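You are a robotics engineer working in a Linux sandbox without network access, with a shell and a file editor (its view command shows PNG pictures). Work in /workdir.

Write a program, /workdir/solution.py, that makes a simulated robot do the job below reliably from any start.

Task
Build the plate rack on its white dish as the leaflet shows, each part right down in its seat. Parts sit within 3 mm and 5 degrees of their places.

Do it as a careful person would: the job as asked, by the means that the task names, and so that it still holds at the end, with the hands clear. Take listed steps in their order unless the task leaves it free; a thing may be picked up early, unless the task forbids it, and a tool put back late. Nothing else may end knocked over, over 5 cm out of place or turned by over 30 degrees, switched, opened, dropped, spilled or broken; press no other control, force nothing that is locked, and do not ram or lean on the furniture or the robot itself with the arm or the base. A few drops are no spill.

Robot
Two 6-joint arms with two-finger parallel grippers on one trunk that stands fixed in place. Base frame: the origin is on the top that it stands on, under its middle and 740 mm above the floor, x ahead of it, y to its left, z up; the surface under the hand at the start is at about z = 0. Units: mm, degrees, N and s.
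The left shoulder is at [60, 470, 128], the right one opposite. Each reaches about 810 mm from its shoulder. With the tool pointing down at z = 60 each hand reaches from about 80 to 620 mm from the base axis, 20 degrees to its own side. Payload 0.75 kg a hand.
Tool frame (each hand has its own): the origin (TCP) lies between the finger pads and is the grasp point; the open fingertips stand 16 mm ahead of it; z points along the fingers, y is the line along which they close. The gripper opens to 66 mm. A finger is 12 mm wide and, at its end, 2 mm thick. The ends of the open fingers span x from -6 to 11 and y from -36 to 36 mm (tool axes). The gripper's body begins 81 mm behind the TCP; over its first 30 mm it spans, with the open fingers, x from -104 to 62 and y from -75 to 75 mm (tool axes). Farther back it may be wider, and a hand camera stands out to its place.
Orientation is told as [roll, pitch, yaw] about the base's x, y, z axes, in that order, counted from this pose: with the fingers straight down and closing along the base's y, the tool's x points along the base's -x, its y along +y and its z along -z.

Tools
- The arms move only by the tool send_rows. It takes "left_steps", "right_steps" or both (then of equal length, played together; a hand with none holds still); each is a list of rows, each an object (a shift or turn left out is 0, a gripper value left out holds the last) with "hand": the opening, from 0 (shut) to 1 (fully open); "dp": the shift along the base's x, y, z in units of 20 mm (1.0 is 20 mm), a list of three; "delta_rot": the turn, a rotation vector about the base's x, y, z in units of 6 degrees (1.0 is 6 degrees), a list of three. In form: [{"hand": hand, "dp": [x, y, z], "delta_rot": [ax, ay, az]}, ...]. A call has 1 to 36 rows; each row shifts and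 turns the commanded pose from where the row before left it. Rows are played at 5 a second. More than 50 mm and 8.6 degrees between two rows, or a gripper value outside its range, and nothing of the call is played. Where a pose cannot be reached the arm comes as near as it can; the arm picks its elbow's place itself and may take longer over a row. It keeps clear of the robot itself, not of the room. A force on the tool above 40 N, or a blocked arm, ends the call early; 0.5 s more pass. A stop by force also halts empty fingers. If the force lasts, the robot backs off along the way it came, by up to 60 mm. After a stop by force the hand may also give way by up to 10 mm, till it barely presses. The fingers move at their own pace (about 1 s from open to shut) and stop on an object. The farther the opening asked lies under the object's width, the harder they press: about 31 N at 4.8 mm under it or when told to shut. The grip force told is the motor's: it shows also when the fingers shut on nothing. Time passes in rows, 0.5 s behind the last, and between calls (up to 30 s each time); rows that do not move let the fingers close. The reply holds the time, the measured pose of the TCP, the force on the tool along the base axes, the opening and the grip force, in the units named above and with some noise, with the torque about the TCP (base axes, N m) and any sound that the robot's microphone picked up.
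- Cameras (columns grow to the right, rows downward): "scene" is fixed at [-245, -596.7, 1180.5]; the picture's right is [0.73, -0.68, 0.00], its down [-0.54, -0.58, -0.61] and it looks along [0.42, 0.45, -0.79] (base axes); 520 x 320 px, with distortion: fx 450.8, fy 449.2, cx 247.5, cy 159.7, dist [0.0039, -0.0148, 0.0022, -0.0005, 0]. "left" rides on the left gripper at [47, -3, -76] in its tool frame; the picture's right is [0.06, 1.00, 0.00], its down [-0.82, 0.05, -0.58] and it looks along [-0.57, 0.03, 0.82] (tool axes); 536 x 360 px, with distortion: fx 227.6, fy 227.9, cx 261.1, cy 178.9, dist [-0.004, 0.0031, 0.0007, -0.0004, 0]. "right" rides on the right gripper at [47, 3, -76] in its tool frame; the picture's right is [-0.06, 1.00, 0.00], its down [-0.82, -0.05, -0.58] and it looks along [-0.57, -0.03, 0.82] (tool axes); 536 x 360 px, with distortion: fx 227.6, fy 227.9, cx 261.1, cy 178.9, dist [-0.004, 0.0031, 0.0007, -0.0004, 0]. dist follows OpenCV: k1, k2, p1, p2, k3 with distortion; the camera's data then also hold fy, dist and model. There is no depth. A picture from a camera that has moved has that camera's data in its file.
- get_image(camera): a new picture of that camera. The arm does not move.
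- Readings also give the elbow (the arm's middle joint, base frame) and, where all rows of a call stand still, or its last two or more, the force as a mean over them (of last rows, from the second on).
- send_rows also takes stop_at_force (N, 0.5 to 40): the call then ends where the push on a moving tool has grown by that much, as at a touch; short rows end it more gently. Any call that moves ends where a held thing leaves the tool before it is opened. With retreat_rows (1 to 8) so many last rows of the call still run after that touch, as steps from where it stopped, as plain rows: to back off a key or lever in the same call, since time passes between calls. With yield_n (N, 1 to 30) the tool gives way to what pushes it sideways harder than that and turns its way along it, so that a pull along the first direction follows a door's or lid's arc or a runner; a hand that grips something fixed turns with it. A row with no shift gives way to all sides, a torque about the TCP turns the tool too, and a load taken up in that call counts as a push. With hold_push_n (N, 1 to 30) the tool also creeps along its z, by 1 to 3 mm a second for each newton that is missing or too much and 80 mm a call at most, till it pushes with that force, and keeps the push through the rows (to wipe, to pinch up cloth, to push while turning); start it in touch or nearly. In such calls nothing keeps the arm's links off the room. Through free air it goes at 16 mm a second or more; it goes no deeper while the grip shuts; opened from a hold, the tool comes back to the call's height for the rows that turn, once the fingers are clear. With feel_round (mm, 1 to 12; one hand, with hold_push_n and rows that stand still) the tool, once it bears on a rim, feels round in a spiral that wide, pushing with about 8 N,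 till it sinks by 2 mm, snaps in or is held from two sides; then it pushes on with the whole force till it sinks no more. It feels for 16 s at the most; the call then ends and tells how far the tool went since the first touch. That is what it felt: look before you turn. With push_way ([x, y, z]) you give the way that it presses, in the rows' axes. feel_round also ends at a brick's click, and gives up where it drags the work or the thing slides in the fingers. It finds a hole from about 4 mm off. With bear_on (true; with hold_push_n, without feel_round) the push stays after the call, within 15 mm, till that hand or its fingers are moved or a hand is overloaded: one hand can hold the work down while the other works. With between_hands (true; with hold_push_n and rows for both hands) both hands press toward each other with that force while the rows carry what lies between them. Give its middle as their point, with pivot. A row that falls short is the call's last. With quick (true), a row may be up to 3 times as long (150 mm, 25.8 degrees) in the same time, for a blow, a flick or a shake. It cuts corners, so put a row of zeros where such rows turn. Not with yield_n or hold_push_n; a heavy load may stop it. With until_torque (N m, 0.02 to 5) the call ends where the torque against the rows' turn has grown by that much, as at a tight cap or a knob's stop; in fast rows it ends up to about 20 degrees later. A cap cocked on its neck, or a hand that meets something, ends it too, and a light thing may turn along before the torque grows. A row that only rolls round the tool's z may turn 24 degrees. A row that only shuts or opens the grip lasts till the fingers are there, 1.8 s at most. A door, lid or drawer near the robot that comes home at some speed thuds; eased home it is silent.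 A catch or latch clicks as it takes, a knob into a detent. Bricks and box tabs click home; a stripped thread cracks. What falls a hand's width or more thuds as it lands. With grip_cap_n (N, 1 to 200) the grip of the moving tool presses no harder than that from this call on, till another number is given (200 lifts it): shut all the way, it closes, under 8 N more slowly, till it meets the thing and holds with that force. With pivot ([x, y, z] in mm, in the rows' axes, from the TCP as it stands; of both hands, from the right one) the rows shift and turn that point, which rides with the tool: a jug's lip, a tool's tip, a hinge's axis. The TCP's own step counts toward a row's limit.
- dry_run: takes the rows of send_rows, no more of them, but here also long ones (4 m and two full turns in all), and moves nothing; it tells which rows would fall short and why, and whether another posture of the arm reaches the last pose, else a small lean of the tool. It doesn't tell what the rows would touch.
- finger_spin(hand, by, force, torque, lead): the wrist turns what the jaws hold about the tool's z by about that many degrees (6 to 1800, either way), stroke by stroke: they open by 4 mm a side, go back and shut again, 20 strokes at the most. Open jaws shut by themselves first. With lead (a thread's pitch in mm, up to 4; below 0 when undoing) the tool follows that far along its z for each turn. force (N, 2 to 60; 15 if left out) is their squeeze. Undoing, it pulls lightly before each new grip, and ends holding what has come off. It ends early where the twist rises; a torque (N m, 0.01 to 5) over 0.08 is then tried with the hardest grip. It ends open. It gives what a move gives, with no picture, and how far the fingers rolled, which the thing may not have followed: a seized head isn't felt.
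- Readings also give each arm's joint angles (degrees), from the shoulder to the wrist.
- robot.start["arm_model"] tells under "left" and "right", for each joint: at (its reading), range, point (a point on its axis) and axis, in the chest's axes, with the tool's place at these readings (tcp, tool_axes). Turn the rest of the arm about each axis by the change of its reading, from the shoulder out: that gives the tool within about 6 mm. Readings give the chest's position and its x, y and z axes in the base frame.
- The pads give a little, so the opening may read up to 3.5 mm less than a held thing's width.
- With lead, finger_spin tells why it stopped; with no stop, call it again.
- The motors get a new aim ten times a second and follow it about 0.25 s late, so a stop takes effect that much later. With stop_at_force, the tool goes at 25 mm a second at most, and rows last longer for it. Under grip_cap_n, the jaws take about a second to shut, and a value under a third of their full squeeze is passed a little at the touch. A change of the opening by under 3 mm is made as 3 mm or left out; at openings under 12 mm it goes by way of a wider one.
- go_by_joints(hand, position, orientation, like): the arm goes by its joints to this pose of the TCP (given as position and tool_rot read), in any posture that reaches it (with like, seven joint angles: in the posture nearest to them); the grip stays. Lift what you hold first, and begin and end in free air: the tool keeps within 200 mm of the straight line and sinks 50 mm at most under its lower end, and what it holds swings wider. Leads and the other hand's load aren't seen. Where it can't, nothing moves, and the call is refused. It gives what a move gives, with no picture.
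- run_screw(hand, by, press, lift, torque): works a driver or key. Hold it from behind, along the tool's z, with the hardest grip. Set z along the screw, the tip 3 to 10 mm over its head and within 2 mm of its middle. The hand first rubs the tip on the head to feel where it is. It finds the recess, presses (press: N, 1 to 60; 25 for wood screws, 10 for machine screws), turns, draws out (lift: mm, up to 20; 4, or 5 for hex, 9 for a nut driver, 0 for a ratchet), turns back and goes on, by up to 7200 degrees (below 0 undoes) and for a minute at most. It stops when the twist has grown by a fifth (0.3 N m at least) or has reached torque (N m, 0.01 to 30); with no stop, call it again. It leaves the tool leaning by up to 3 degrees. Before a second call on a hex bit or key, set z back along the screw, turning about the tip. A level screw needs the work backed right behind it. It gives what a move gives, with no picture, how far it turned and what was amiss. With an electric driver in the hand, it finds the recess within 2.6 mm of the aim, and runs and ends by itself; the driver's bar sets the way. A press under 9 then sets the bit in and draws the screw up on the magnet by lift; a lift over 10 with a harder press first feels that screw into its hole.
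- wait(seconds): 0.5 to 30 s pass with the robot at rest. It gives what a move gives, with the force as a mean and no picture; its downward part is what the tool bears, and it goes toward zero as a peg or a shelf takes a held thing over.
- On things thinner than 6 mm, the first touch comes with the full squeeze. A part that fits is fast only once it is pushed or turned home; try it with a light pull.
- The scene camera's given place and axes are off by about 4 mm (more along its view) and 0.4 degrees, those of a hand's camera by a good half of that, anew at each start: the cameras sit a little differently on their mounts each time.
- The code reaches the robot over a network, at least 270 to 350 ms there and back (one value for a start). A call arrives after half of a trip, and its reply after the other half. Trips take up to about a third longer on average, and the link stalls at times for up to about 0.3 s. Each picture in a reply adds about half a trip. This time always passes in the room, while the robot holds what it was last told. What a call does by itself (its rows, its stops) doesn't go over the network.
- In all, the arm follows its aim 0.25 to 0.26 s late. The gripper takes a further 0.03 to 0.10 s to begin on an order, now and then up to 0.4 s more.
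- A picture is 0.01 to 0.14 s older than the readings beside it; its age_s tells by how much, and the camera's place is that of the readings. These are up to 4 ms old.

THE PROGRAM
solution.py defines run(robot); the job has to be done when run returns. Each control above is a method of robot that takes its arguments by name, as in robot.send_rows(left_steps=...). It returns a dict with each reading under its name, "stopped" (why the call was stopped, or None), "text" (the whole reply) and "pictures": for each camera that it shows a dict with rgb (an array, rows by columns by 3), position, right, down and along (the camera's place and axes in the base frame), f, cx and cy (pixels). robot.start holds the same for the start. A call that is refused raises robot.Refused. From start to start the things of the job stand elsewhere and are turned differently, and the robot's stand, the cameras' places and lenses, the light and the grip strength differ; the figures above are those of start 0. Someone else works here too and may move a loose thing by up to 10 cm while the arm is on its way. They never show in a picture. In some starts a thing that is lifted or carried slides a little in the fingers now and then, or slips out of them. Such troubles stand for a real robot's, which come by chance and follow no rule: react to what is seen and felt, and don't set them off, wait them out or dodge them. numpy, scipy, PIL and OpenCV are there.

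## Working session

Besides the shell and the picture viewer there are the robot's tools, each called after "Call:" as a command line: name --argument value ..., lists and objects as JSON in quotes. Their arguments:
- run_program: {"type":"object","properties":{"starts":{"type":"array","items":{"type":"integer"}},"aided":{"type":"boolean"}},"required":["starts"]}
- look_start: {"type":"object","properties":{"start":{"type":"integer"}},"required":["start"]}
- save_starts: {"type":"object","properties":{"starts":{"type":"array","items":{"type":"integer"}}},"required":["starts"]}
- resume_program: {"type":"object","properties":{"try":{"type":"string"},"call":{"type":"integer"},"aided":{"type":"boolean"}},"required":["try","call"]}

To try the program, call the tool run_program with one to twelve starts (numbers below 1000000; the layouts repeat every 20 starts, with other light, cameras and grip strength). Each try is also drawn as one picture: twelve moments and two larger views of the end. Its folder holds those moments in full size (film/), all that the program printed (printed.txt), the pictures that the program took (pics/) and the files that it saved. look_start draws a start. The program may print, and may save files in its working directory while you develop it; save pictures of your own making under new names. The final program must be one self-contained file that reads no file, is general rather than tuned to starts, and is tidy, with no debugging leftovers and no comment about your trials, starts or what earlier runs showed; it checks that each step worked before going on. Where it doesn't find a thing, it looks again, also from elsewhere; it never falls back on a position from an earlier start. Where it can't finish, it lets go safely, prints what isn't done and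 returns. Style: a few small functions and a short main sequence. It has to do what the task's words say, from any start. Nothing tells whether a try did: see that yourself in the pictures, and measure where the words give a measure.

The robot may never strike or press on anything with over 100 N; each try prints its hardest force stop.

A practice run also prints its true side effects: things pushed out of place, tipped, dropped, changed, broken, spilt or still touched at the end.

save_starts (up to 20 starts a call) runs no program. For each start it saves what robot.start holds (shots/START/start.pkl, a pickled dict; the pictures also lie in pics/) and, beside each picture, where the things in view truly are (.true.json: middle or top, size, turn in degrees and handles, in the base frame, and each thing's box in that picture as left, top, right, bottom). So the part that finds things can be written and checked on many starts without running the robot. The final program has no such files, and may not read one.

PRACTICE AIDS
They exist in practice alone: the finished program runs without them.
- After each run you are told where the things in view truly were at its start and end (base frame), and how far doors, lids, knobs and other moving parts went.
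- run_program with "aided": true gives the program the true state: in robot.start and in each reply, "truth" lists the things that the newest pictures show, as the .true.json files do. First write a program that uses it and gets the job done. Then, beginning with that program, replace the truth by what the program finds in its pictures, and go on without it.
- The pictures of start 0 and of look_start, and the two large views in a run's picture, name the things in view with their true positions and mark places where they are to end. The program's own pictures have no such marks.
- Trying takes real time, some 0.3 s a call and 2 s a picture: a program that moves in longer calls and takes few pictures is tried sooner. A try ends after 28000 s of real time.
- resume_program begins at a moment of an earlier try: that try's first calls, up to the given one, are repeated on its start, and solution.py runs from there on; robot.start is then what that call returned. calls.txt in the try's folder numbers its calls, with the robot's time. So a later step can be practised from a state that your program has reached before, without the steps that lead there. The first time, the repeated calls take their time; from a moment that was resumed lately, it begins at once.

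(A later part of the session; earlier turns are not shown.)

View /workdir/v/m.jpg

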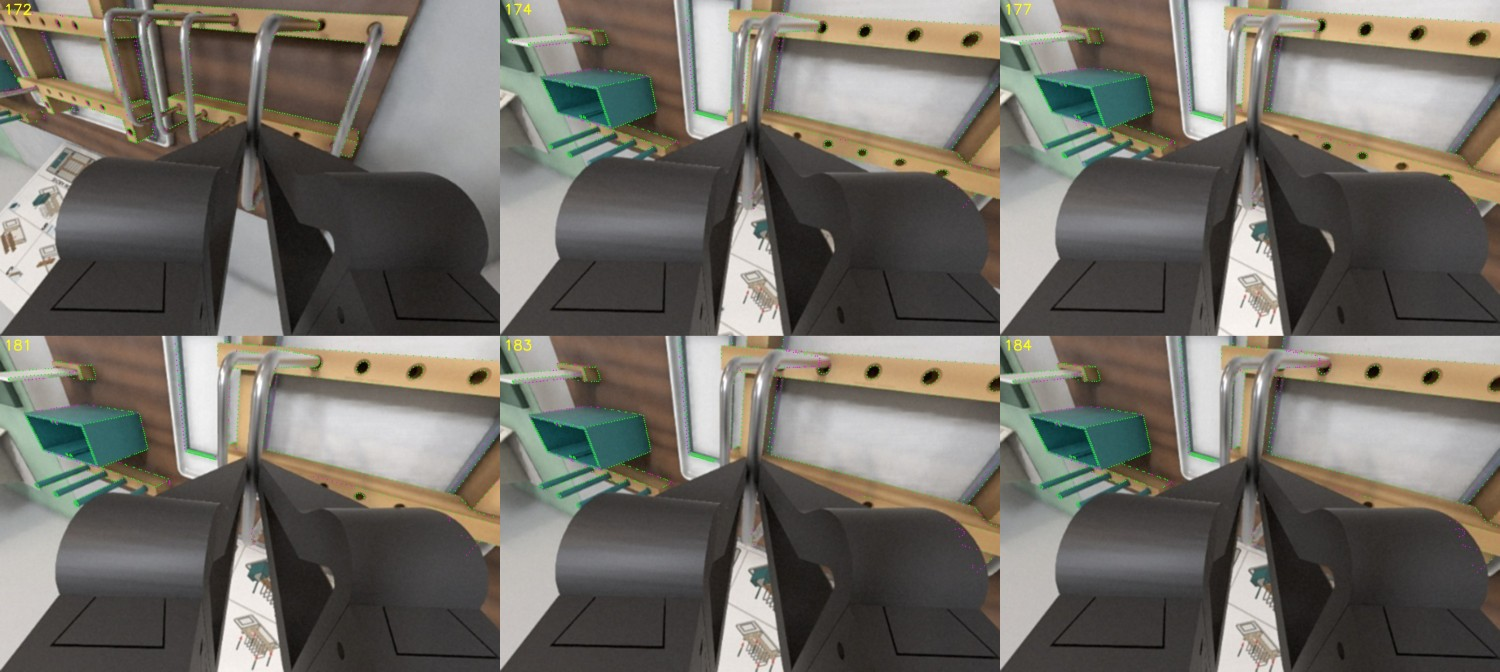

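```bash
cd /workdir && ls && wc -l src/* && ls runs | tail -30
```

```text
ba.pkl
ba.py
build.py
cams.pkl
core0.py
crop.py
ds
ds.py
err.py
ev.py
exp1.py
fake.py
hp.py
j2.py
j3.py
j4.py
j5.py
jlog.py
leaf2.py
lg.sh
lib1.py
log.pkl
m0.py
mont.py
old
pics
plot.py
poses.py
prog.py
raw.py
rc.py
replay.py
rp.py
rp2.py
runs
shapes0.py
sheet.py
shots
solution.py
src
start0
sub.py
survey.py
t10.py
t11.py
t12.py
t13.py
t14.py
t15.py
t2.py
t3.py
t4.py
t5.py
t6.py
t7.py
t8.py
t9.py
t_det.py
t_survey.py
u1.py
u2.py
u3.py
u4.py
u5.py
u6.py
u7.py
u8.py
v
viz.py
w1.py
w2.py
w3.py
  101 src/a_geometry.py
  164 src/b_shapes.py
  283 src/c_vision.py
  195 src/d_arm.py
  116 src/da_seats.py
  221 src/e_scene.py
  161 src/f_moves.py
  314 src/g_skills.py
  112 src/z_debug.py
 1667 total
012_start7
013_start3
013_start7
014_start3
014_start7
015_start7
016_start1
016_start2
016_start3
016_start4
016_start5
016_start6
016_start8
016_start9
017_start0
017_start10
017_start14
017_start3
018_start22
018_start24
018_start27
018_start28
018_start31
018_start32
018_start33
018_start34
018_start36
018_start37
018_start38
018_start39
```

```bash
cd /workdir && cat src/a_geometry.py src/b_shapes.py
```

```text
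"""Builds the plate rack on its dish in the leaflet's order: bars, rails, hoops, pegs, cup, divider.

Every thing has an edge model that is matched in the hand cameras' pictures.  One Kalman filter holds
the poses of all things together with the errors of both arms, so each picture both places the things
and calibrates the arm that took it.  Units are mm and radians, unless a name says degrees.
"""
from collections import namedtuple
from functools import lru_cache
from itertools import chain, islice, product

import cv2
import numpy as np
from scipy.linalg import block_diag
from scipy.spatial.transform import Rotation

AXES = np.eye(3)
BOARD_TOP = 16.0
RANDOM = np.random.default_rng(0)


class Trouble(Exception):
    """A step did not work; the text says what was seen or felt."""


class Impasse(Exception):
    """The job cannot be finished; the text says why."""


def first(entry):
    return entry[0]


# ---------------------------------------------------------------- poses

def pose(position, rotation=AXES):
    T = np.eye(4)
    T[:3, :3], T[:3, 3] = rotation, position
    return T


def at(x=0, y=0, z=0, roll=0, pitch=0, yaw=0):
    """A pose from a position and three angles in degrees."""
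    return pose((x, y, z), Rotation.from_euler("xyz", [roll, pitch, yaw], degrees=True).as_matrix())


def pointing_down(*args, **kwargs):
    """A tool pose, with the angles counted from fingers straight down."""
    return at(*args, **kwargs) @ at(pitch=180)


def framed(position, axes):
    """A pose from three axes that are only nearly square."""
    u, _, vt = np.linalg.svd(np.transpose(axes))
    return pose(position, u @ vt)


def inv(T):
    return pose(-T[:3, :3].T @ T[:3, 3], T[:3, :3].T)


def apply(T, points):
    return points @ T[:3, :3].T + T[:3, 3]


def raised(T, height):
    return pose((0, 0, height)) @ T


def pose_of(twist):
    return pose(twist[:3], cv2.Rodrigues(np.array(twist[3:], float))[0])


def twist_of(T):
    return np.r_[T[:3, 3], Rotation.from_matrix(T[:3, :3]).as_rotvec()]


def step_between(a, b):
    """The shift and the turn, both in base axes, that lead from pose a to pose b."""
    return twist_of(pose(b[:3, 3] - a[:3, 3], b[:3, :3] @ a[:3, :3].T))


def stepped(T, step):
    return pose(T[:3, 3] + step[:3], pose_of(step)[:3, :3] @ T[:3, :3])


def adjoint(T):
    """The matrix that takes a twist from the frame T to the frame that T is given in."""
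    (x, y, z), R = T[:3, 3], T[:3, :3]
    return np.block([[R, np.array([[0, -z, y], [z, 0, -x], [-y, x, 0]]) @ R], [0 * R, R]])


def spread(mm, degrees, frame=np.eye(4)):
    """The covariance of a twist with these deviations along and about the axes of a frame."""
    root = adjoint(frame) * np.r_[np.ones(3) * mm, np.ones(3) * np.radians(degrees)]
    return root @ root.T


def unit(vectors):
    return vectors / (np.linalg.norm(vectors, axis=-1, keepdims=True) + 1e-12)


# ---------------------------------------------------------------- shapes

WOOD, TEAL, PALE_TEAL, BLUE, WHITE, STEEL, HOLE = range(7)


def spaced(a, b, step):
    a, b = np.array(a, float), np.array(b, float)
    length = np.linalg.norm(b - a)
    count, margin = max(1, round(length / step)), min(1 / length, 0.4)
    return a + (margin + (1 - 2 * margin) * (np.arange(count) + 0.5) / count)[:, None] * (b - a)


def edge_rows(points, way, face_a, face_b, colour, radius=0, width=0):
    """Edge samples, one a row: point, direction, normals of its two faces, colour, a rod's radius and width."""
    vectors = [np.broadcast_to(v, points.shape) for v in (points, way, face_a, face_b)]
    return np.hstack(vectors + [np.tile([colour, radius, width], (len(points), 1))])


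def box_edges(boxes, colour, steps=(4, 3, 4), above=-1.0):
    """The outer edges of a solid made of boxes (x0, x1, y0, y1, z0, z1)."""
    boxes = np.reshape(boxes, (-1, 3, 2)).astype(float)
    rows = []
    for box, i, side_j, side_k in product(boxes, range(3), (0, 1), (0, 1)):
        j, k = (i + 1) % 3, (i + 2) % 3
        ends = np.zeros((2, 3))
        ends[:, i], ends[:, j], ends[:, k] = box[i], box[j, side_j], box[k, side_k]
        points, a, b = spaced(*ends, steps[i]), AXES[j] * (2 * side_j - 1), AXES[k] * (2 * side_k - 1)
        buried = np.min([box_distance(points + 0.1 * way, boxes) for way in (a + b, a - b, b - a)], axis=0) == 0
        rows.append(edge_rows(points[~buried & (points[:, 2] > above)], AXES[i], a, b, colour))
    return np.vstack(rows)


def rod_edges(path, radius, colour, width=0):
    """The two sides of a rod; with a width, each side only counts where the other one is seen too."""
    return np.vstack([edge_rows(spaced(a, b, 4), side * unit(np.subtract(b, a)), 0, 0, colour, radius, width)
                      for a, b in zip(path, path[1:]) for side in (1, -1)])


def ring_edges(centre, radius, colour, up=1, count=12):
    angles = (np.arange(count) + 0.5) * 2 * np.pi / count
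    out = np.c_[np.cos(angles), np.sin(angles), 0 * angles]
    return edge_rows(centre + radius * out, np.cross(AXES[2], out), up * AXES[2],
                     -out if colour == HOLE else out, colour)


def tip_edges(centre, radius, colour):
    """The outline of an upright rod's rounded end."""
    rows = ring_edges(centre, 0, colour, count=16)
    return edge_rows(rows[:, :3], rows[:, 3:6], 0, 0, colour, radius)


def box_distance(points, boxes):
    """How far each point lies from the nearest box."""
    outside = np.maximum(boxes[:, :, 0] - points[:, None], points[:, None] - boxes[:, :, 1])
    return np.linalg.norm(np.maximum(outside, 0), axis=2).min(axis=1)


def walls(x, y, thickness, z0, z1, shift=0.0):
    """Four boxes round an opening of half sizes x and y, shifted along y."""
    X, y0, y1 = x + thickness, shift - y, shift + y
    return [(-X, X, y0 - thickness, y0, z0, z1), (-X, X, y1, y1 + thickness, z0, z1),
            (-X, -x, y0, y1, z0, z1), (x, X, y0, y1, z0, z1)]


class Shape:
    """Edges to match in pictures, and boxes that hide what is behind them; the origin is under the middle."""

    def __init__(self, edges, boxes):
        self.edges = np.vstack(edges)
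        self.boxes = np.reshape(boxes, (-1, 3, 2)).astype(float)
        self.size = self.boxes[:, :, 1].max(axis=0) - self.boxes[:, :, 0].min(axis=0)

    def plus(self, other, T):
        """This shape together with another at a pose that is square to its axes."""
        edges = other.edges[::2] @ block_diag(*[T[:3, :3].T] * 4, AXES) + np.r_[T[:3, 3], np.zeros(12)]
        boxes = np.sort(T[:3, :3] @ other.boxes + T[:3, 3:])
        return Shape([self.edges, edges], np.vstack([self.boxes, boxes]))


DISH_FLOOR, BAR_FRAMES, CUP_FRAME = 6.0, (-61.0, 139.0), -133.2
BAR_NOTCH, BAR_HOLE, RAIL_NOTCH, RAIL_HOLES = 46.0, 80.0, 100.0, np.arange(-75.0, 76, 30)


def dish_shape():
    frames = [box for y in BAR_FRAMES for box in walls(96.3, 9.75, 3.74, DISH_FLOOR, 14, y)]
    frames += walls(66, 28.85, 3.74, DISH_FLOOR, 14, CUP_FRAME)
    return Shape([box_edges(frames, BLUE, (5, 1.7, 4), DISH_FLOOR + 1.5)], frames + walls(102.4, 171, 8.6, 0, 13.8))


def beam_shape(x, y, whole, notched, notch, gap, holes, radius):
    """A wooden beam: one layer of it is whole, the other has two notches, and its top has holes."""
    spans = [(-x, -notch - gap), (gap - notch, notch - gap), (notch + gap, x)]
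    boxes = [(-x, x, -y, y, *whole)] + [(*span, -y, y, *notched) for span in spans]
    return Shape([box_edges(boxes, WOOD)] + [ring_edges(hole, radius, HOLE) for hole in holes], boxes)


def hoop_shape():
    bend = [(36 + 10 * np.sin(a), 0, 86 + 10 * np.cos(a)) for a in np.radians([0, 30, 60, 90])]
    edges = [rod_edges([(-x, y, z) for x, y, z in bend[::-1]] + bend, 2.9, STEEL, 5.8)]
    boxes = [(-46, 46, -2.7, 2.7, 93.3, 98.7)]
    for x in (-46, 46):
        edges += [rod_edges([(x, 0, 86), (x, 0, 3)], 2.9, STEEL), tip_edges((x, 0, 3), 2.9, STEEL)]
        boxes.append((x - 2.7, x + 2.7, -2.7, 2.7, 0, 93))
    return Shape(edges, boxes)


def cup_shape():
    sides = walls(62.25, 25.25, 2.75, 0, 85)
    ribs = [(x - 1.75, x + 1.75, y - 2.25, y + 2.25, 0, 82.9) for x in (-4.5, 4.5) for y in (-23, 23)]
    sides.append((-62.25, 62.25, -25.25, 25.25, 0, 3.5))
    return Shape([box_edges(sides, TEAL), box_edges(ribs, TEAL, (1.5,) * 3, 82.7)], sides + ribs)


def peg_shape():
    ends = [ring_edges((0, 0, z), 4.8, PALE_TEAL, up, 20) for z, up in ((0.6, -1), (109.4, 1))]
    return Shape([rod_edges([(0, 0, 0), (0, 0, 110)], 5, PALE_TEAL)] + ends, [(-4, 4, -4, 4, 0, 110)])


def block_shape(colour, *boxes, steps=(4, 3, 4)):
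    return Shape([box_edges(boxes, colour, steps)], boxes)


SHAPES = {
    "dish": dish_shape(),
    "bar": beam_shape(95, 9, (0, 25.4), (25.4, 40), BAR_NOTCH, 8.36, [(x, 0, 39.5) for x in (-80, 80)], 5.35),
    "rail": beam_shape(125, 8, (10.3, 36), (0, 10.3), RAIL_NOTCH, 9.6, [(x, 0, 35.25) for x in RAIL_HOLES], 3.45),
    "hoop": hoop_shape(),
    "peg": peg_shape(),
    "cup": cup_shape(),
    "divider": block_shape(WHITE, (-24.5, 24.5, -2, 2, 0, 100), steps=(4, 0.6, 4)),
    "hoop stand": block_shape(WOOD, *[(x - 8.2, x + 8.2, -108.4, 108.4, 0, 31) for x in (-45.8, 45.8)]),
    "peg stand": block_shape(WOOD, (-95, 95, -10, 10, 0, 31)),
    "divider stand": block_shape(WOOD, (-31, 31, -8.9, 8.9, 0, 19.8)),
}
STANDS = {"hoop stand": ("hoop", 27, [at(0, y, 4) for y in range(-90, 91, 36)]),
          "peg stand": ("peg", 27, [at(x, 0, 4) for x in range(-72, 73, 48)]),
          "divider stand": ("divider", 20, [at()])}
LIES = {"bar": [(0, 0), (90, 0), (180, 0), (0, 90)], "rail": [(0, 0), (90, 0), (180, 0), (0, 90)],
        "cup": [(0, 0), (90, 0), (180, 0), (0, 90)], "peg": [(0, 0), (90, 0)], "hoop": [(90, 0)], "divider": [(90, 0)]}


def resting(kind, roll=0, pitch=0):
    """The pose of a thing that rests on z = 0 with its middle over the origin, turned as one of its LIES tells."""
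    size, turn = SHAPES[kind].size, at(roll=roll, pitch=pitch)
    return raised(turn @ at(z=-size[2] / 2), abs(turn[2, :3]) @ size / 2)


def finger_hulls(opening):
    """The corners of the two fingers and their knuckles in the tool frame."""
    back = [(-27, 6.5, -54), (-27, 25, -54), (19, 19, -35)]
    finger = back + [(7.5, 0, 17), (-2.5, 0, 17), (7.5, 2, 17), (19, 4, -35)]
    knuckle = back + [(26.7, 5, -47), (26.4, 23, -45), (27, 25, -50), (24, 24.5, -57), (18, 26, -67), (18, 6, -67)]
    return [np.add(hull, (0, opening / 2, 0)) * (1, side, 1) for hull in (finger, knuckle) for side in (1, -1)]


def hand_boxes(opening):
    """Boxes that hold the fingers, the gripper's body and its camera, in the tool frame."""
    slices = [(-6, 11, 4, 11, 17), (-7, 11, 6, 5, 11), (-9, 12, 8, -1, 5), (-11, 13, 10, -8, -1),
              (-15, 16, 14, -20, -8), (-20, 19, 19, -35, -20), (-30, 28, 26, -81, -35)]
    fingers = [(x0, x1, *sorted([side * opening / 2, side * (opening / 2 + thick)]), z0, z1)
               for x0, x1, thick, z0, z1 in slices for side in (1, -1)]
    return np.reshape(fingers + [(-104, 62, -75, 75, -240, -81), (30, 72, -25, 25, -120, -66)], (-1, 3, 2))
```

```bash
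cd /workdir && cat src/c_vision.py
```

```text
# ---------------------------------------------------------------- pictures

EDGE_BIAS = 0.5


def soft(x, width):
    return 1 / (1 + np.exp(-np.clip(x / width, -30, 30)))


def white_of(rgb):
    """The level of a picture's brightest tenth, with the tint of its brightest greys that aren't overexposed."""
    colours = cv2.GaussianBlur(rgb, (0, 0), 2).reshape(-1, 3).astype(np.float32)
    low, high = colours.min(axis=1), colours.max(axis=1)
    grey = (high < 240) & (low > 0.72 * high)
    tint = np.median(colours[grey & (low >= np.percentile(low[grey], 90))], axis=0)
    return tint * np.percentile(low, 95) / tint.min()


def colour_maps(image):
    """For each colour of edge, how well each pixel of a white-balanced picture fits it."""
    red, green, blue = np.moveaxis(image, 2, 0)
    wood = soft(green - blue - 0.72 * (red - green), 0.006) * soft(red - blue - 0.25 * green - 0.03, 0.012)
    teal = soft(0.74 * green - red - 0.01, 0.012)
    pale_teal = soft(0.9 * green - red - 0.005, 0.012)
    frame = soft(blue - 1.06 * red - 0.01, 0.012) * (1 - teal) * soft(blue - 0.2, 0.03)
    neutral = soft(0.15 * green + 0.015 - abs(red - blue), 0.012) * (1 - teal)
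    white = np.maximum(soft(image.min(axis=2) - 0.42, 0.05) * (1 - wood), 0.8 * neutral * soft(green - 0.18, 0.03))
    steel = 0.62 + 0.38 * neutral * soft(green - 0.25, 0.04)
    return np.array([wood, teal, pale_teal, frame, white, steel, wood], np.float32)


def contrast(step, level):
    """From 0 to 1: how clear an edge is that has this step of colour at this brightness."""
    return step ** 2 / (step ** 2 + (0.07 * (level + 0.25)) ** 2) * (0.6 + 0.4 * step / (step + 0.15))


class View:
    """A hand camera's picture, with the arm's joint readings at that moment."""

    def __init__(self, picture, arm):
        self.lens, self.arm, self.q = picture, arm, arm.q
        self.image = cv2.GaussianBlur(picture["rgb"].astype(np.float32), (0, 0), 0.5) / arm.white
        self.colours = colour_maps(self.image)
        self.free = np.pad(np.ones(np.subtract(self.image.shape[:2], 6), np.uint8), 3)
        self.free = self.free_of([apply(inv(arm.mount()), hull) for hull in finger_hulls(arm.opening)], 6)

    def camera(self):
        return self.arm.tool(self.q) @ self.arm.mount()

    def pixels(self, points):
        lens, depth = self.lens, np.maximum(points[..., 2], 3)
        a, b = np.clip(points[..., 0] / depth, -20, 20), np.clip(points[..., 1] / depth, -20, 20)
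        (k1, k2, p1, p2, _), r = lens["dist"], np.minimum(a * a + b * b, 3)
        bulge = 1 + k1 * r + k2 * r * r
        return np.stack([(a * (bulge + 2 * (p1 * b + p2 * a)) + p2 * r) * lens["f"] + lens["cx"],
                         (b * (bulge + 2 * (p1 * b + p2 * a)) + p1 * r) * lens["fy"] + lens["cy"]], axis=-1)

    def cells(self, pixels):
        """The row and column of each pixel, kept within the picture."""
        cells = np.clip(pixels.round().astype(int), 0, np.subtract(self.free.shape[::-1], 1))
        return cells[..., 1], cells[..., 0]

    def free_of(self, hulls, margin):
        """The mask of usable pixels without those near these convex solids (camera frame)."""
        covered = np.zeros_like(self.free)
        for hull in hulls:
            cv2.fillConvexPoly(covered, cv2.convexHull(self.pixels(hull).round().astype(np.int32)), 1)
        return self.free * (1 - cv2.dilate(covered, np.ones((2 * margin + 1,) * 2, np.uint8)))


def outline(edges, T):
    """Edge samples at one or many poses in the camera frame: points, outward normals, facing?, crease?"""
    point, way, a, b = (edges[:, i:i + 3] @ np.swapaxes(T[..., :3, :3], -1, -2) for i in (0, 3, 6, 9))
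    point = point + T[..., None, :3, 3]
    ray, radius = unit(point), edges[:, 13]
    normal = np.cross(way, ray)
    seen_a, seen_b = -(a * ray).sum(-1), -(b * ray).sum(-1)
    apart = 400 * np.linalg.norm(normal, axis=-1) / np.linalg.norm(point, axis=-1)
    facing = ((np.maximum(seen_a, seen_b) > 0.05) | (radius > 0)) & (apart > 0.2 + np.arange(len(edges)) * 0.618 % 0.8)
    normal = unit(normal) * np.where((normal * (a + b)).sum(-1, keepdims=True) < 0, -1, 1)
    return point + normal * radius[:, None], normal, facing, np.minimum(seen_a, seen_b) > 0.03


def hidden(points, boxes, T, grow):
    """Which points (camera frame) lie behind the boxes of a thing at pose T."""
    eye, rays = inv(T)[:3, 3], (points @ T[:3, :3] + 1e-9)[:, None]
    t0, t1 = (boxes[:, :, 0] - grow - eye) / rays, (boxes[:, :, 1] + grow - eye) / rays
    enter, leave = np.minimum(t0, t1).max(axis=2), np.maximum(t0, t1).min(axis=2)
    end = 1 - (1 + 3 * max(grow, 0)) / np.linalg.norm(rays, axis=2)
    return ((enter < leave) & (enter > 0) & (enter < end)).any(axis=1)


def visible_edges(view, shape, T, others):
    """A shape's unhidden samples: pixels, normals, crease?, colours, pixel widths, pixel shifts per twist."""
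    points, normals, facing, crease = outline(shape.edges, T)
    pixels = view.pixels(points)
    keep = np.flatnonzero(facing & (points[:, 2] > 20) & (view.free[view.cells(pixels)] > 0))
    for boxes, place, grow in [(shape.boxes, T, -0.3)] + [(other.boxes, place, 0.3) for other, place in others]:
        if len(keep):
            keep = keep[~hidden(points[keep], boxes, place, grow)]
    widths = np.linalg.norm(pixels - view.pixels(points - normals * shape.edges[:, 14:]), axis=1)[keep]
    points, normals = points[keep], unit(normals[keep, :2])
    slope = np.c_[normals, -(normals * points[:, :2]).sum(1) / points[:, 2]] * view.lens["f"] / points[:, 2:]
    slope = slope @ T[:3, :3]
    shifts = np.c_[slope, np.cross(apply(inv(T), points), slope)]
    return pixels[keep], normals, crease[keep], shape.edges[keep, 12].astype(int), widths, shifts


def single_edges(view, pixels, normals, crease, colours, reach):
    """Along each sample's normal, in half pixels: the offsets of picture edges and how well they suit it."""
    offsets = np.arange(-reach - 2, reach + 2.1, 0.5)

    def profile(image, aside=0):
        spots = (pixels + aside * normals[:, ::-1] * (-1, 1))[:, None] + offsets[:, None] * normals[:, None]
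        return cv2.remap(image, spots.astype(np.float32), None, cv2.INTER_LINEAR, borderMode=cv2.BORDER_REPLICATE)

    shade = sum(profile(view.image, aside) for aside in (-1, 0, 1)) / 3
    change = shade[:, 2:] - shade[:, :-2]
    step = cv2.GaussianBlur(np.linalg.norm(change, axis=2), (3, 1), 0)
    before, step, after = step[:, 2:-4], step[:, 3:-3], step[:, 4:-2]
    fits = sum(profile(view.colours[c]) * (colours == c)[:, None] for c in set(colours))
    inner, outer = fits[:, 1:-7], fits[:, 7:-1]
    suits = np.where(crease[:, None], np.maximum(inner, outer) * (0.3 + 0.7 * np.minimum(inner, outer)),
                     inner * (1 - 0.4 * outer))
    suits = np.where((colours == HOLE)[:, None], inner * (change[:, 3:-3].sum(axis=2) < 0), suits)
    suits = suits * ((step > before) & (step >= after)) * profile(view.free)[:, 4:-4]
    fine = 0.25 * np.clip((before - after) / np.minimum(before - 2 * step + after, -1e-6), -1, 1)
    return offsets[4:-4] + fine, suits * contrast(step, shade[:, 4:-4].mean(axis=2))


def edges_across(view, pixels, normals, crease, colours, widths, reach):
    """Like single_edges, but a sample with a width suits much less where no edge faces it that far off."""
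    offsets, suits = single_edges(view, pixels, normals, crease, colours, reach)
    rod = widths > 0
    if rod.any():
        opposite = (pixels - widths[:, None] * normals)[rod], -normals[rod], crease[rod], colours[rod]
        other = cv2.dilate(single_edges(view, *opposite, reach)[1][:, ::-1], np.ones((1, 5)))
        suits[rod] *= 0.35 + 0.85 * np.minimum(other / 0.3, 1)
    return offsets, suits


def met_edges(suits, moves, blur):
    """For each row of pixel moves, one for each sample: how many samples then lie on an edge that suits them."""
    table = cv2.GaussianBlur(cv2.dilate(suits.astype(np.float32), np.ones((1, int(2 * blur) | 1))), (0, 1), blur)
    columns = np.clip((2 * moves).round().astype(int) + table.shape[1] // 2, 0, table.shape[1] - 1)
    return table[np.arange(len(table)), columns].sum(axis=1)


def coarse_twist(shifts, root, suits, reach):
    """A random search within the covariance root @ root.T for the twist that meets the most edges."""
    some = RANDOM.permutation(len(shifts))[:300]
    modes = root @ np.linalg.svd(shifts[some] @ root, full_matrices=False)[2][:8].T
    tries = RANDOM.normal(size=(100 * reach, modes.shape[1]))
    for width in (0.4, 0.25, 0.15, 0.1):
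        scores = met_edges(suits[some], tries @ (shifts[some] @ modes).T, reach / 5) - 0.5 * (tries ** 2).sum(axis=1)
        best = tries[np.argsort(-scores)[:25]]
        tries = np.vstack([best, np.repeat(best, reach, 0) + width * RANDOM.normal(size=(25 * reach, len(best.T)))])
    return modes @ best[0]


def neighbouring_twist(twist, origin, prior, information, shifts, suits, reach):
    """The best twist along the ways that change each of its numbers at the least cost, to leave a wrong edge."""
    ways = np.linalg.inv(np.linalg.inv(prior) + information)
    ways /= np.percentile(np.abs(shifts @ ways), 98, axis=0) + 1e-9
    tries = twist + (np.arange(-reach, reach + 1)[:, None, None] * ways.T).reshape(-1, len(twist))
    scores = met_edges(suits, (tries - origin) @ shifts.T, 1.5)
    return tries[np.argmax(scores - 0.25 * (tries @ np.linalg.inv(prior) * tries).sum(axis=1))]


def fine_twist(twist, prior, shifts, offsets, suits, widths):
    """Draws the samples to the edges near them; gives the twist, the information on it and each sample's score."""
    for width in widths:
        votes = suits * np.exp(-0.5 * ((offsets - (shifts @ twist)[:, None]) / width) ** 2)
        weights = 1 / (votes.sum(axis=1) + 0.15)
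        information = shifts.T @ (shifts * (weights * votes.sum(axis=1))[:, None])
        pull = shifts.T @ (weights * (votes * offsets).sum(axis=1))
        twist = prior @ np.linalg.solve(np.eye(len(prior)) + information @ prior, pull)
    return twist, information, votes.max(axis=1)


def last_twist(twist, prior, shifts, offsets, suits, owners):
    """Like fine_twist, but light and blur may make each thing's outline seem a little swollen or shrunk."""
    size, swell = len(twist), EDGE_BIAS ** 2 * np.eye(owners.shape[1])
    twist, full, scores = fine_twist(np.r_[twist, 0 * owners[0]], block_diag(prior, swell), np.c_[shifts, owners],
                                     offsets, suits, (1.5, 1.2, 1, 0.8, 0.8))
    shared = full[:size, size:] @ np.linalg.solve(full[size:, size:] + np.linalg.inv(swell), full[size:, :size])
    return twist[:size], full[:size, :size] - shared, scores


def grade(scores, shifts):
    """How well samples match: their mean, but less if those that fix the place along one of the axes don't."""
    if len(scores) < 10:
        return 0.0
    share = unit(shifts[:, :3]) ** 2
    share /= share.max(axis=0) + 0.01
    return min(scores.mean(), 1.5 * ((scores @ share + 0.8) / (share.sum(axis=0) + 2)).min())


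def match(view, group, prior, others):
    """Fits (shape, pose in the camera frame) pairs to a picture, starting from a joint covariance.

    Gives their twists, the information that the picture holds on these, and each one's grade and sample count.
    """
    twist, root, reach = np.zeros(len(prior)), np.linalg.cholesky(prior), None
    while reach != 3:
        placed = [(shape, T @ pose_of(part)) for (shape, T), part in zip(group, twist.reshape(-1, 6))]
        found = [visible_edges(view, *placed[k], placed[:k] + placed[k + 1:] + others) for k in range(len(group))]
        owner = np.concatenate([np.full(len(edges[0]), k) for k, edges in enumerate(found)])
        if len(owner) < 6:
            return 0 * twist, 0 * prior, np.zeros(len(group)), np.zeros(len(group))
        *samples, own_shifts = map(np.concatenate, zip(*found))
        shifts = (np.eye(len(group))[owner][:, :, None] * own_shifts[:, None]).reshape(len(owner), -1)
        doubt = np.percentile(np.linalg.norm(shifts @ root, axis=1), 90)
        reach = int(np.clip(4 * doubt + 1, 12, 36)) if reach is None else 12 if reach > 12 else 3
        (offsets, suits), origin = edges_across(view, *samples, reach), twist
        data = prior, shifts, offsets + (shifts @ origin)[:, None], suits
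        if reach > 3:
            twist = twist + coarse_twist(shifts, root * min(1.5, reach / (3 * doubt)), suits, reach)
            twist, information, _ = fine_twist(twist, *data, (2.5, 2, 1.5))
            for _ in range(3):
                twist = neighbouring_twist(twist, origin, prior, information, shifts, suits, 10)
                twist, information, _ = fine_twist(twist, *data, (1.5, 1.2))
    twist, information, scores = last_twist(twist, *data, np.eye(len(group))[owner])
    grades = [grade(scores[owner == k], own_shifts[owner == k]) for k in range(len(group))]
    return twist, information, np.array(grades), np.bincount(owner, minlength=len(group))


def edge_evidence(view, colour):
    """For twelve directions of the outward normal: is there an edge of this colour near each pixel?"""
    dx, dy = (cv2.Sobel(view.image, -1, *order) / 8 for order in ((1, 0), (0, 1)))
    xx, xy, yy = ((a * b) @ np.ones(3, np.float32) for a, b in ((dx, dx), (dx, dy), (dy, dy)))
    clear, doubled = contrast(0.8 * np.sqrt(xx + yy), view.image[..., 1]), np.arctan2(2 * xy, xx - yy)
    maps = []
    for angle in np.arange(12, dtype=np.float32) * np.float32(np.pi / 6):
        inner, outer = (np.roll(view.colours[colour], (round(k * np.sin(angle)), round(k * np.cos(angle))), (0, 1))
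                        for k in (2, -2))
        maps.append(cv2.dilate(clear * (np.cos(doubled - 2 * angle) > 0.7) * inner * (1 - 0.4 * outer), None,
                               iterations=3))
    return maps


def coloured_poses(view, edges, layers, attitude, free):
    """Of all places and turns on the table near the camera, those that put these samples on their colours."""
    into_camera, reach = inv(view.camera()), np.linalg.norm(edges[:, :2], axis=1).max()
    spots = np.mgrid[60:660:5, -580:580:5, 0:1].reshape(3, -1).T @ into_camera[:3, :3].T
    middles = spots + apply(into_camera @ attitude, edges[:, :3].mean(axis=0))
    rows, columns = view.cells(view.pixels(middles))
    spots = spots[(np.linalg.norm(middles, axis=1) < 450) & (rows > 0) & (rows < 300)
                  & (columns > 0) & (columns < free.shape[1] - 1)].astype(np.float32)
    turns = np.array([into_camera @ at(yaw=yaw) @ attitude for yaw in np.arange(0, 360, np.clip(300 / reach, 3, 6))])
    worth = free * np.where([cv2.dilate(layer, None, iterations=3) > 0.4 for layer in view.colours], 2, -3)
    turn, spot = np.indices((len(turns), len(spots))).reshape(2, -1)
    credit = np.zeros(len(turn), np.int16)
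    for point, layer in zip(edges[:30, :3], layers):
        offsets = (turns @ np.r_[point, 1])[:, :3].astype(np.float32)
        credit += worth[layer][view.cells(view.pixels(offsets[turn] + spots[spot]))]
        keep = credit >= min(np.percentile(credit, 55 if len(credit) > 3000 else 0), credit.max() - 4)
        turn, spot, credit = turn[keep], spot[keep], credit[keep]
    keep = np.argsort(-credit)[:2000]
    poses = turns[turn[keep]]
    poses[:, :3, 3] += spots[spot[keep]]
    return poses


def likely_poses(view, shape, attitude, free, count=3):
    """Scans a picture for a shape that rests in this attitude; gives the best (score, pose) pairs."""
    edges = RANDOM.permutation(shape.edges[shape.edges[:, 12] != HOLE])[:160]
    colours, layer = np.unique(edges[:, 12].astype(int), return_inverse=True)
    telling = edges[np.argsort(edges[:, 12] == STEEL, kind="stable")]
    poses = coloured_poses(view, telling, telling[:, 12].astype(int), attitude, free)
    evidence = np.array([edge_evidence(view, colour) for colour in colours])
    points, normals, facing, _ = outline(edges, poses)
    cells = view.cells(view.pixels(points))
    direction = np.round(np.arctan2(normals[..., 1], normals[..., 0]) * 6 / np.pi).astype(int) % 12
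    scores = (facing * free[cells] * (evidence[(layer, direction) + cells] - 0.25)).sum(axis=1) / facing.sum(axis=1)
    best, middles = [], points.mean(axis=1)
    for _ in range(count):
        k = scores.argmax()
        best.append((scores[k], view.camera() @ poses[k]))
        scores[np.linalg.norm(middles - middles[k], axis=1) < 15] = -1
    return best
```

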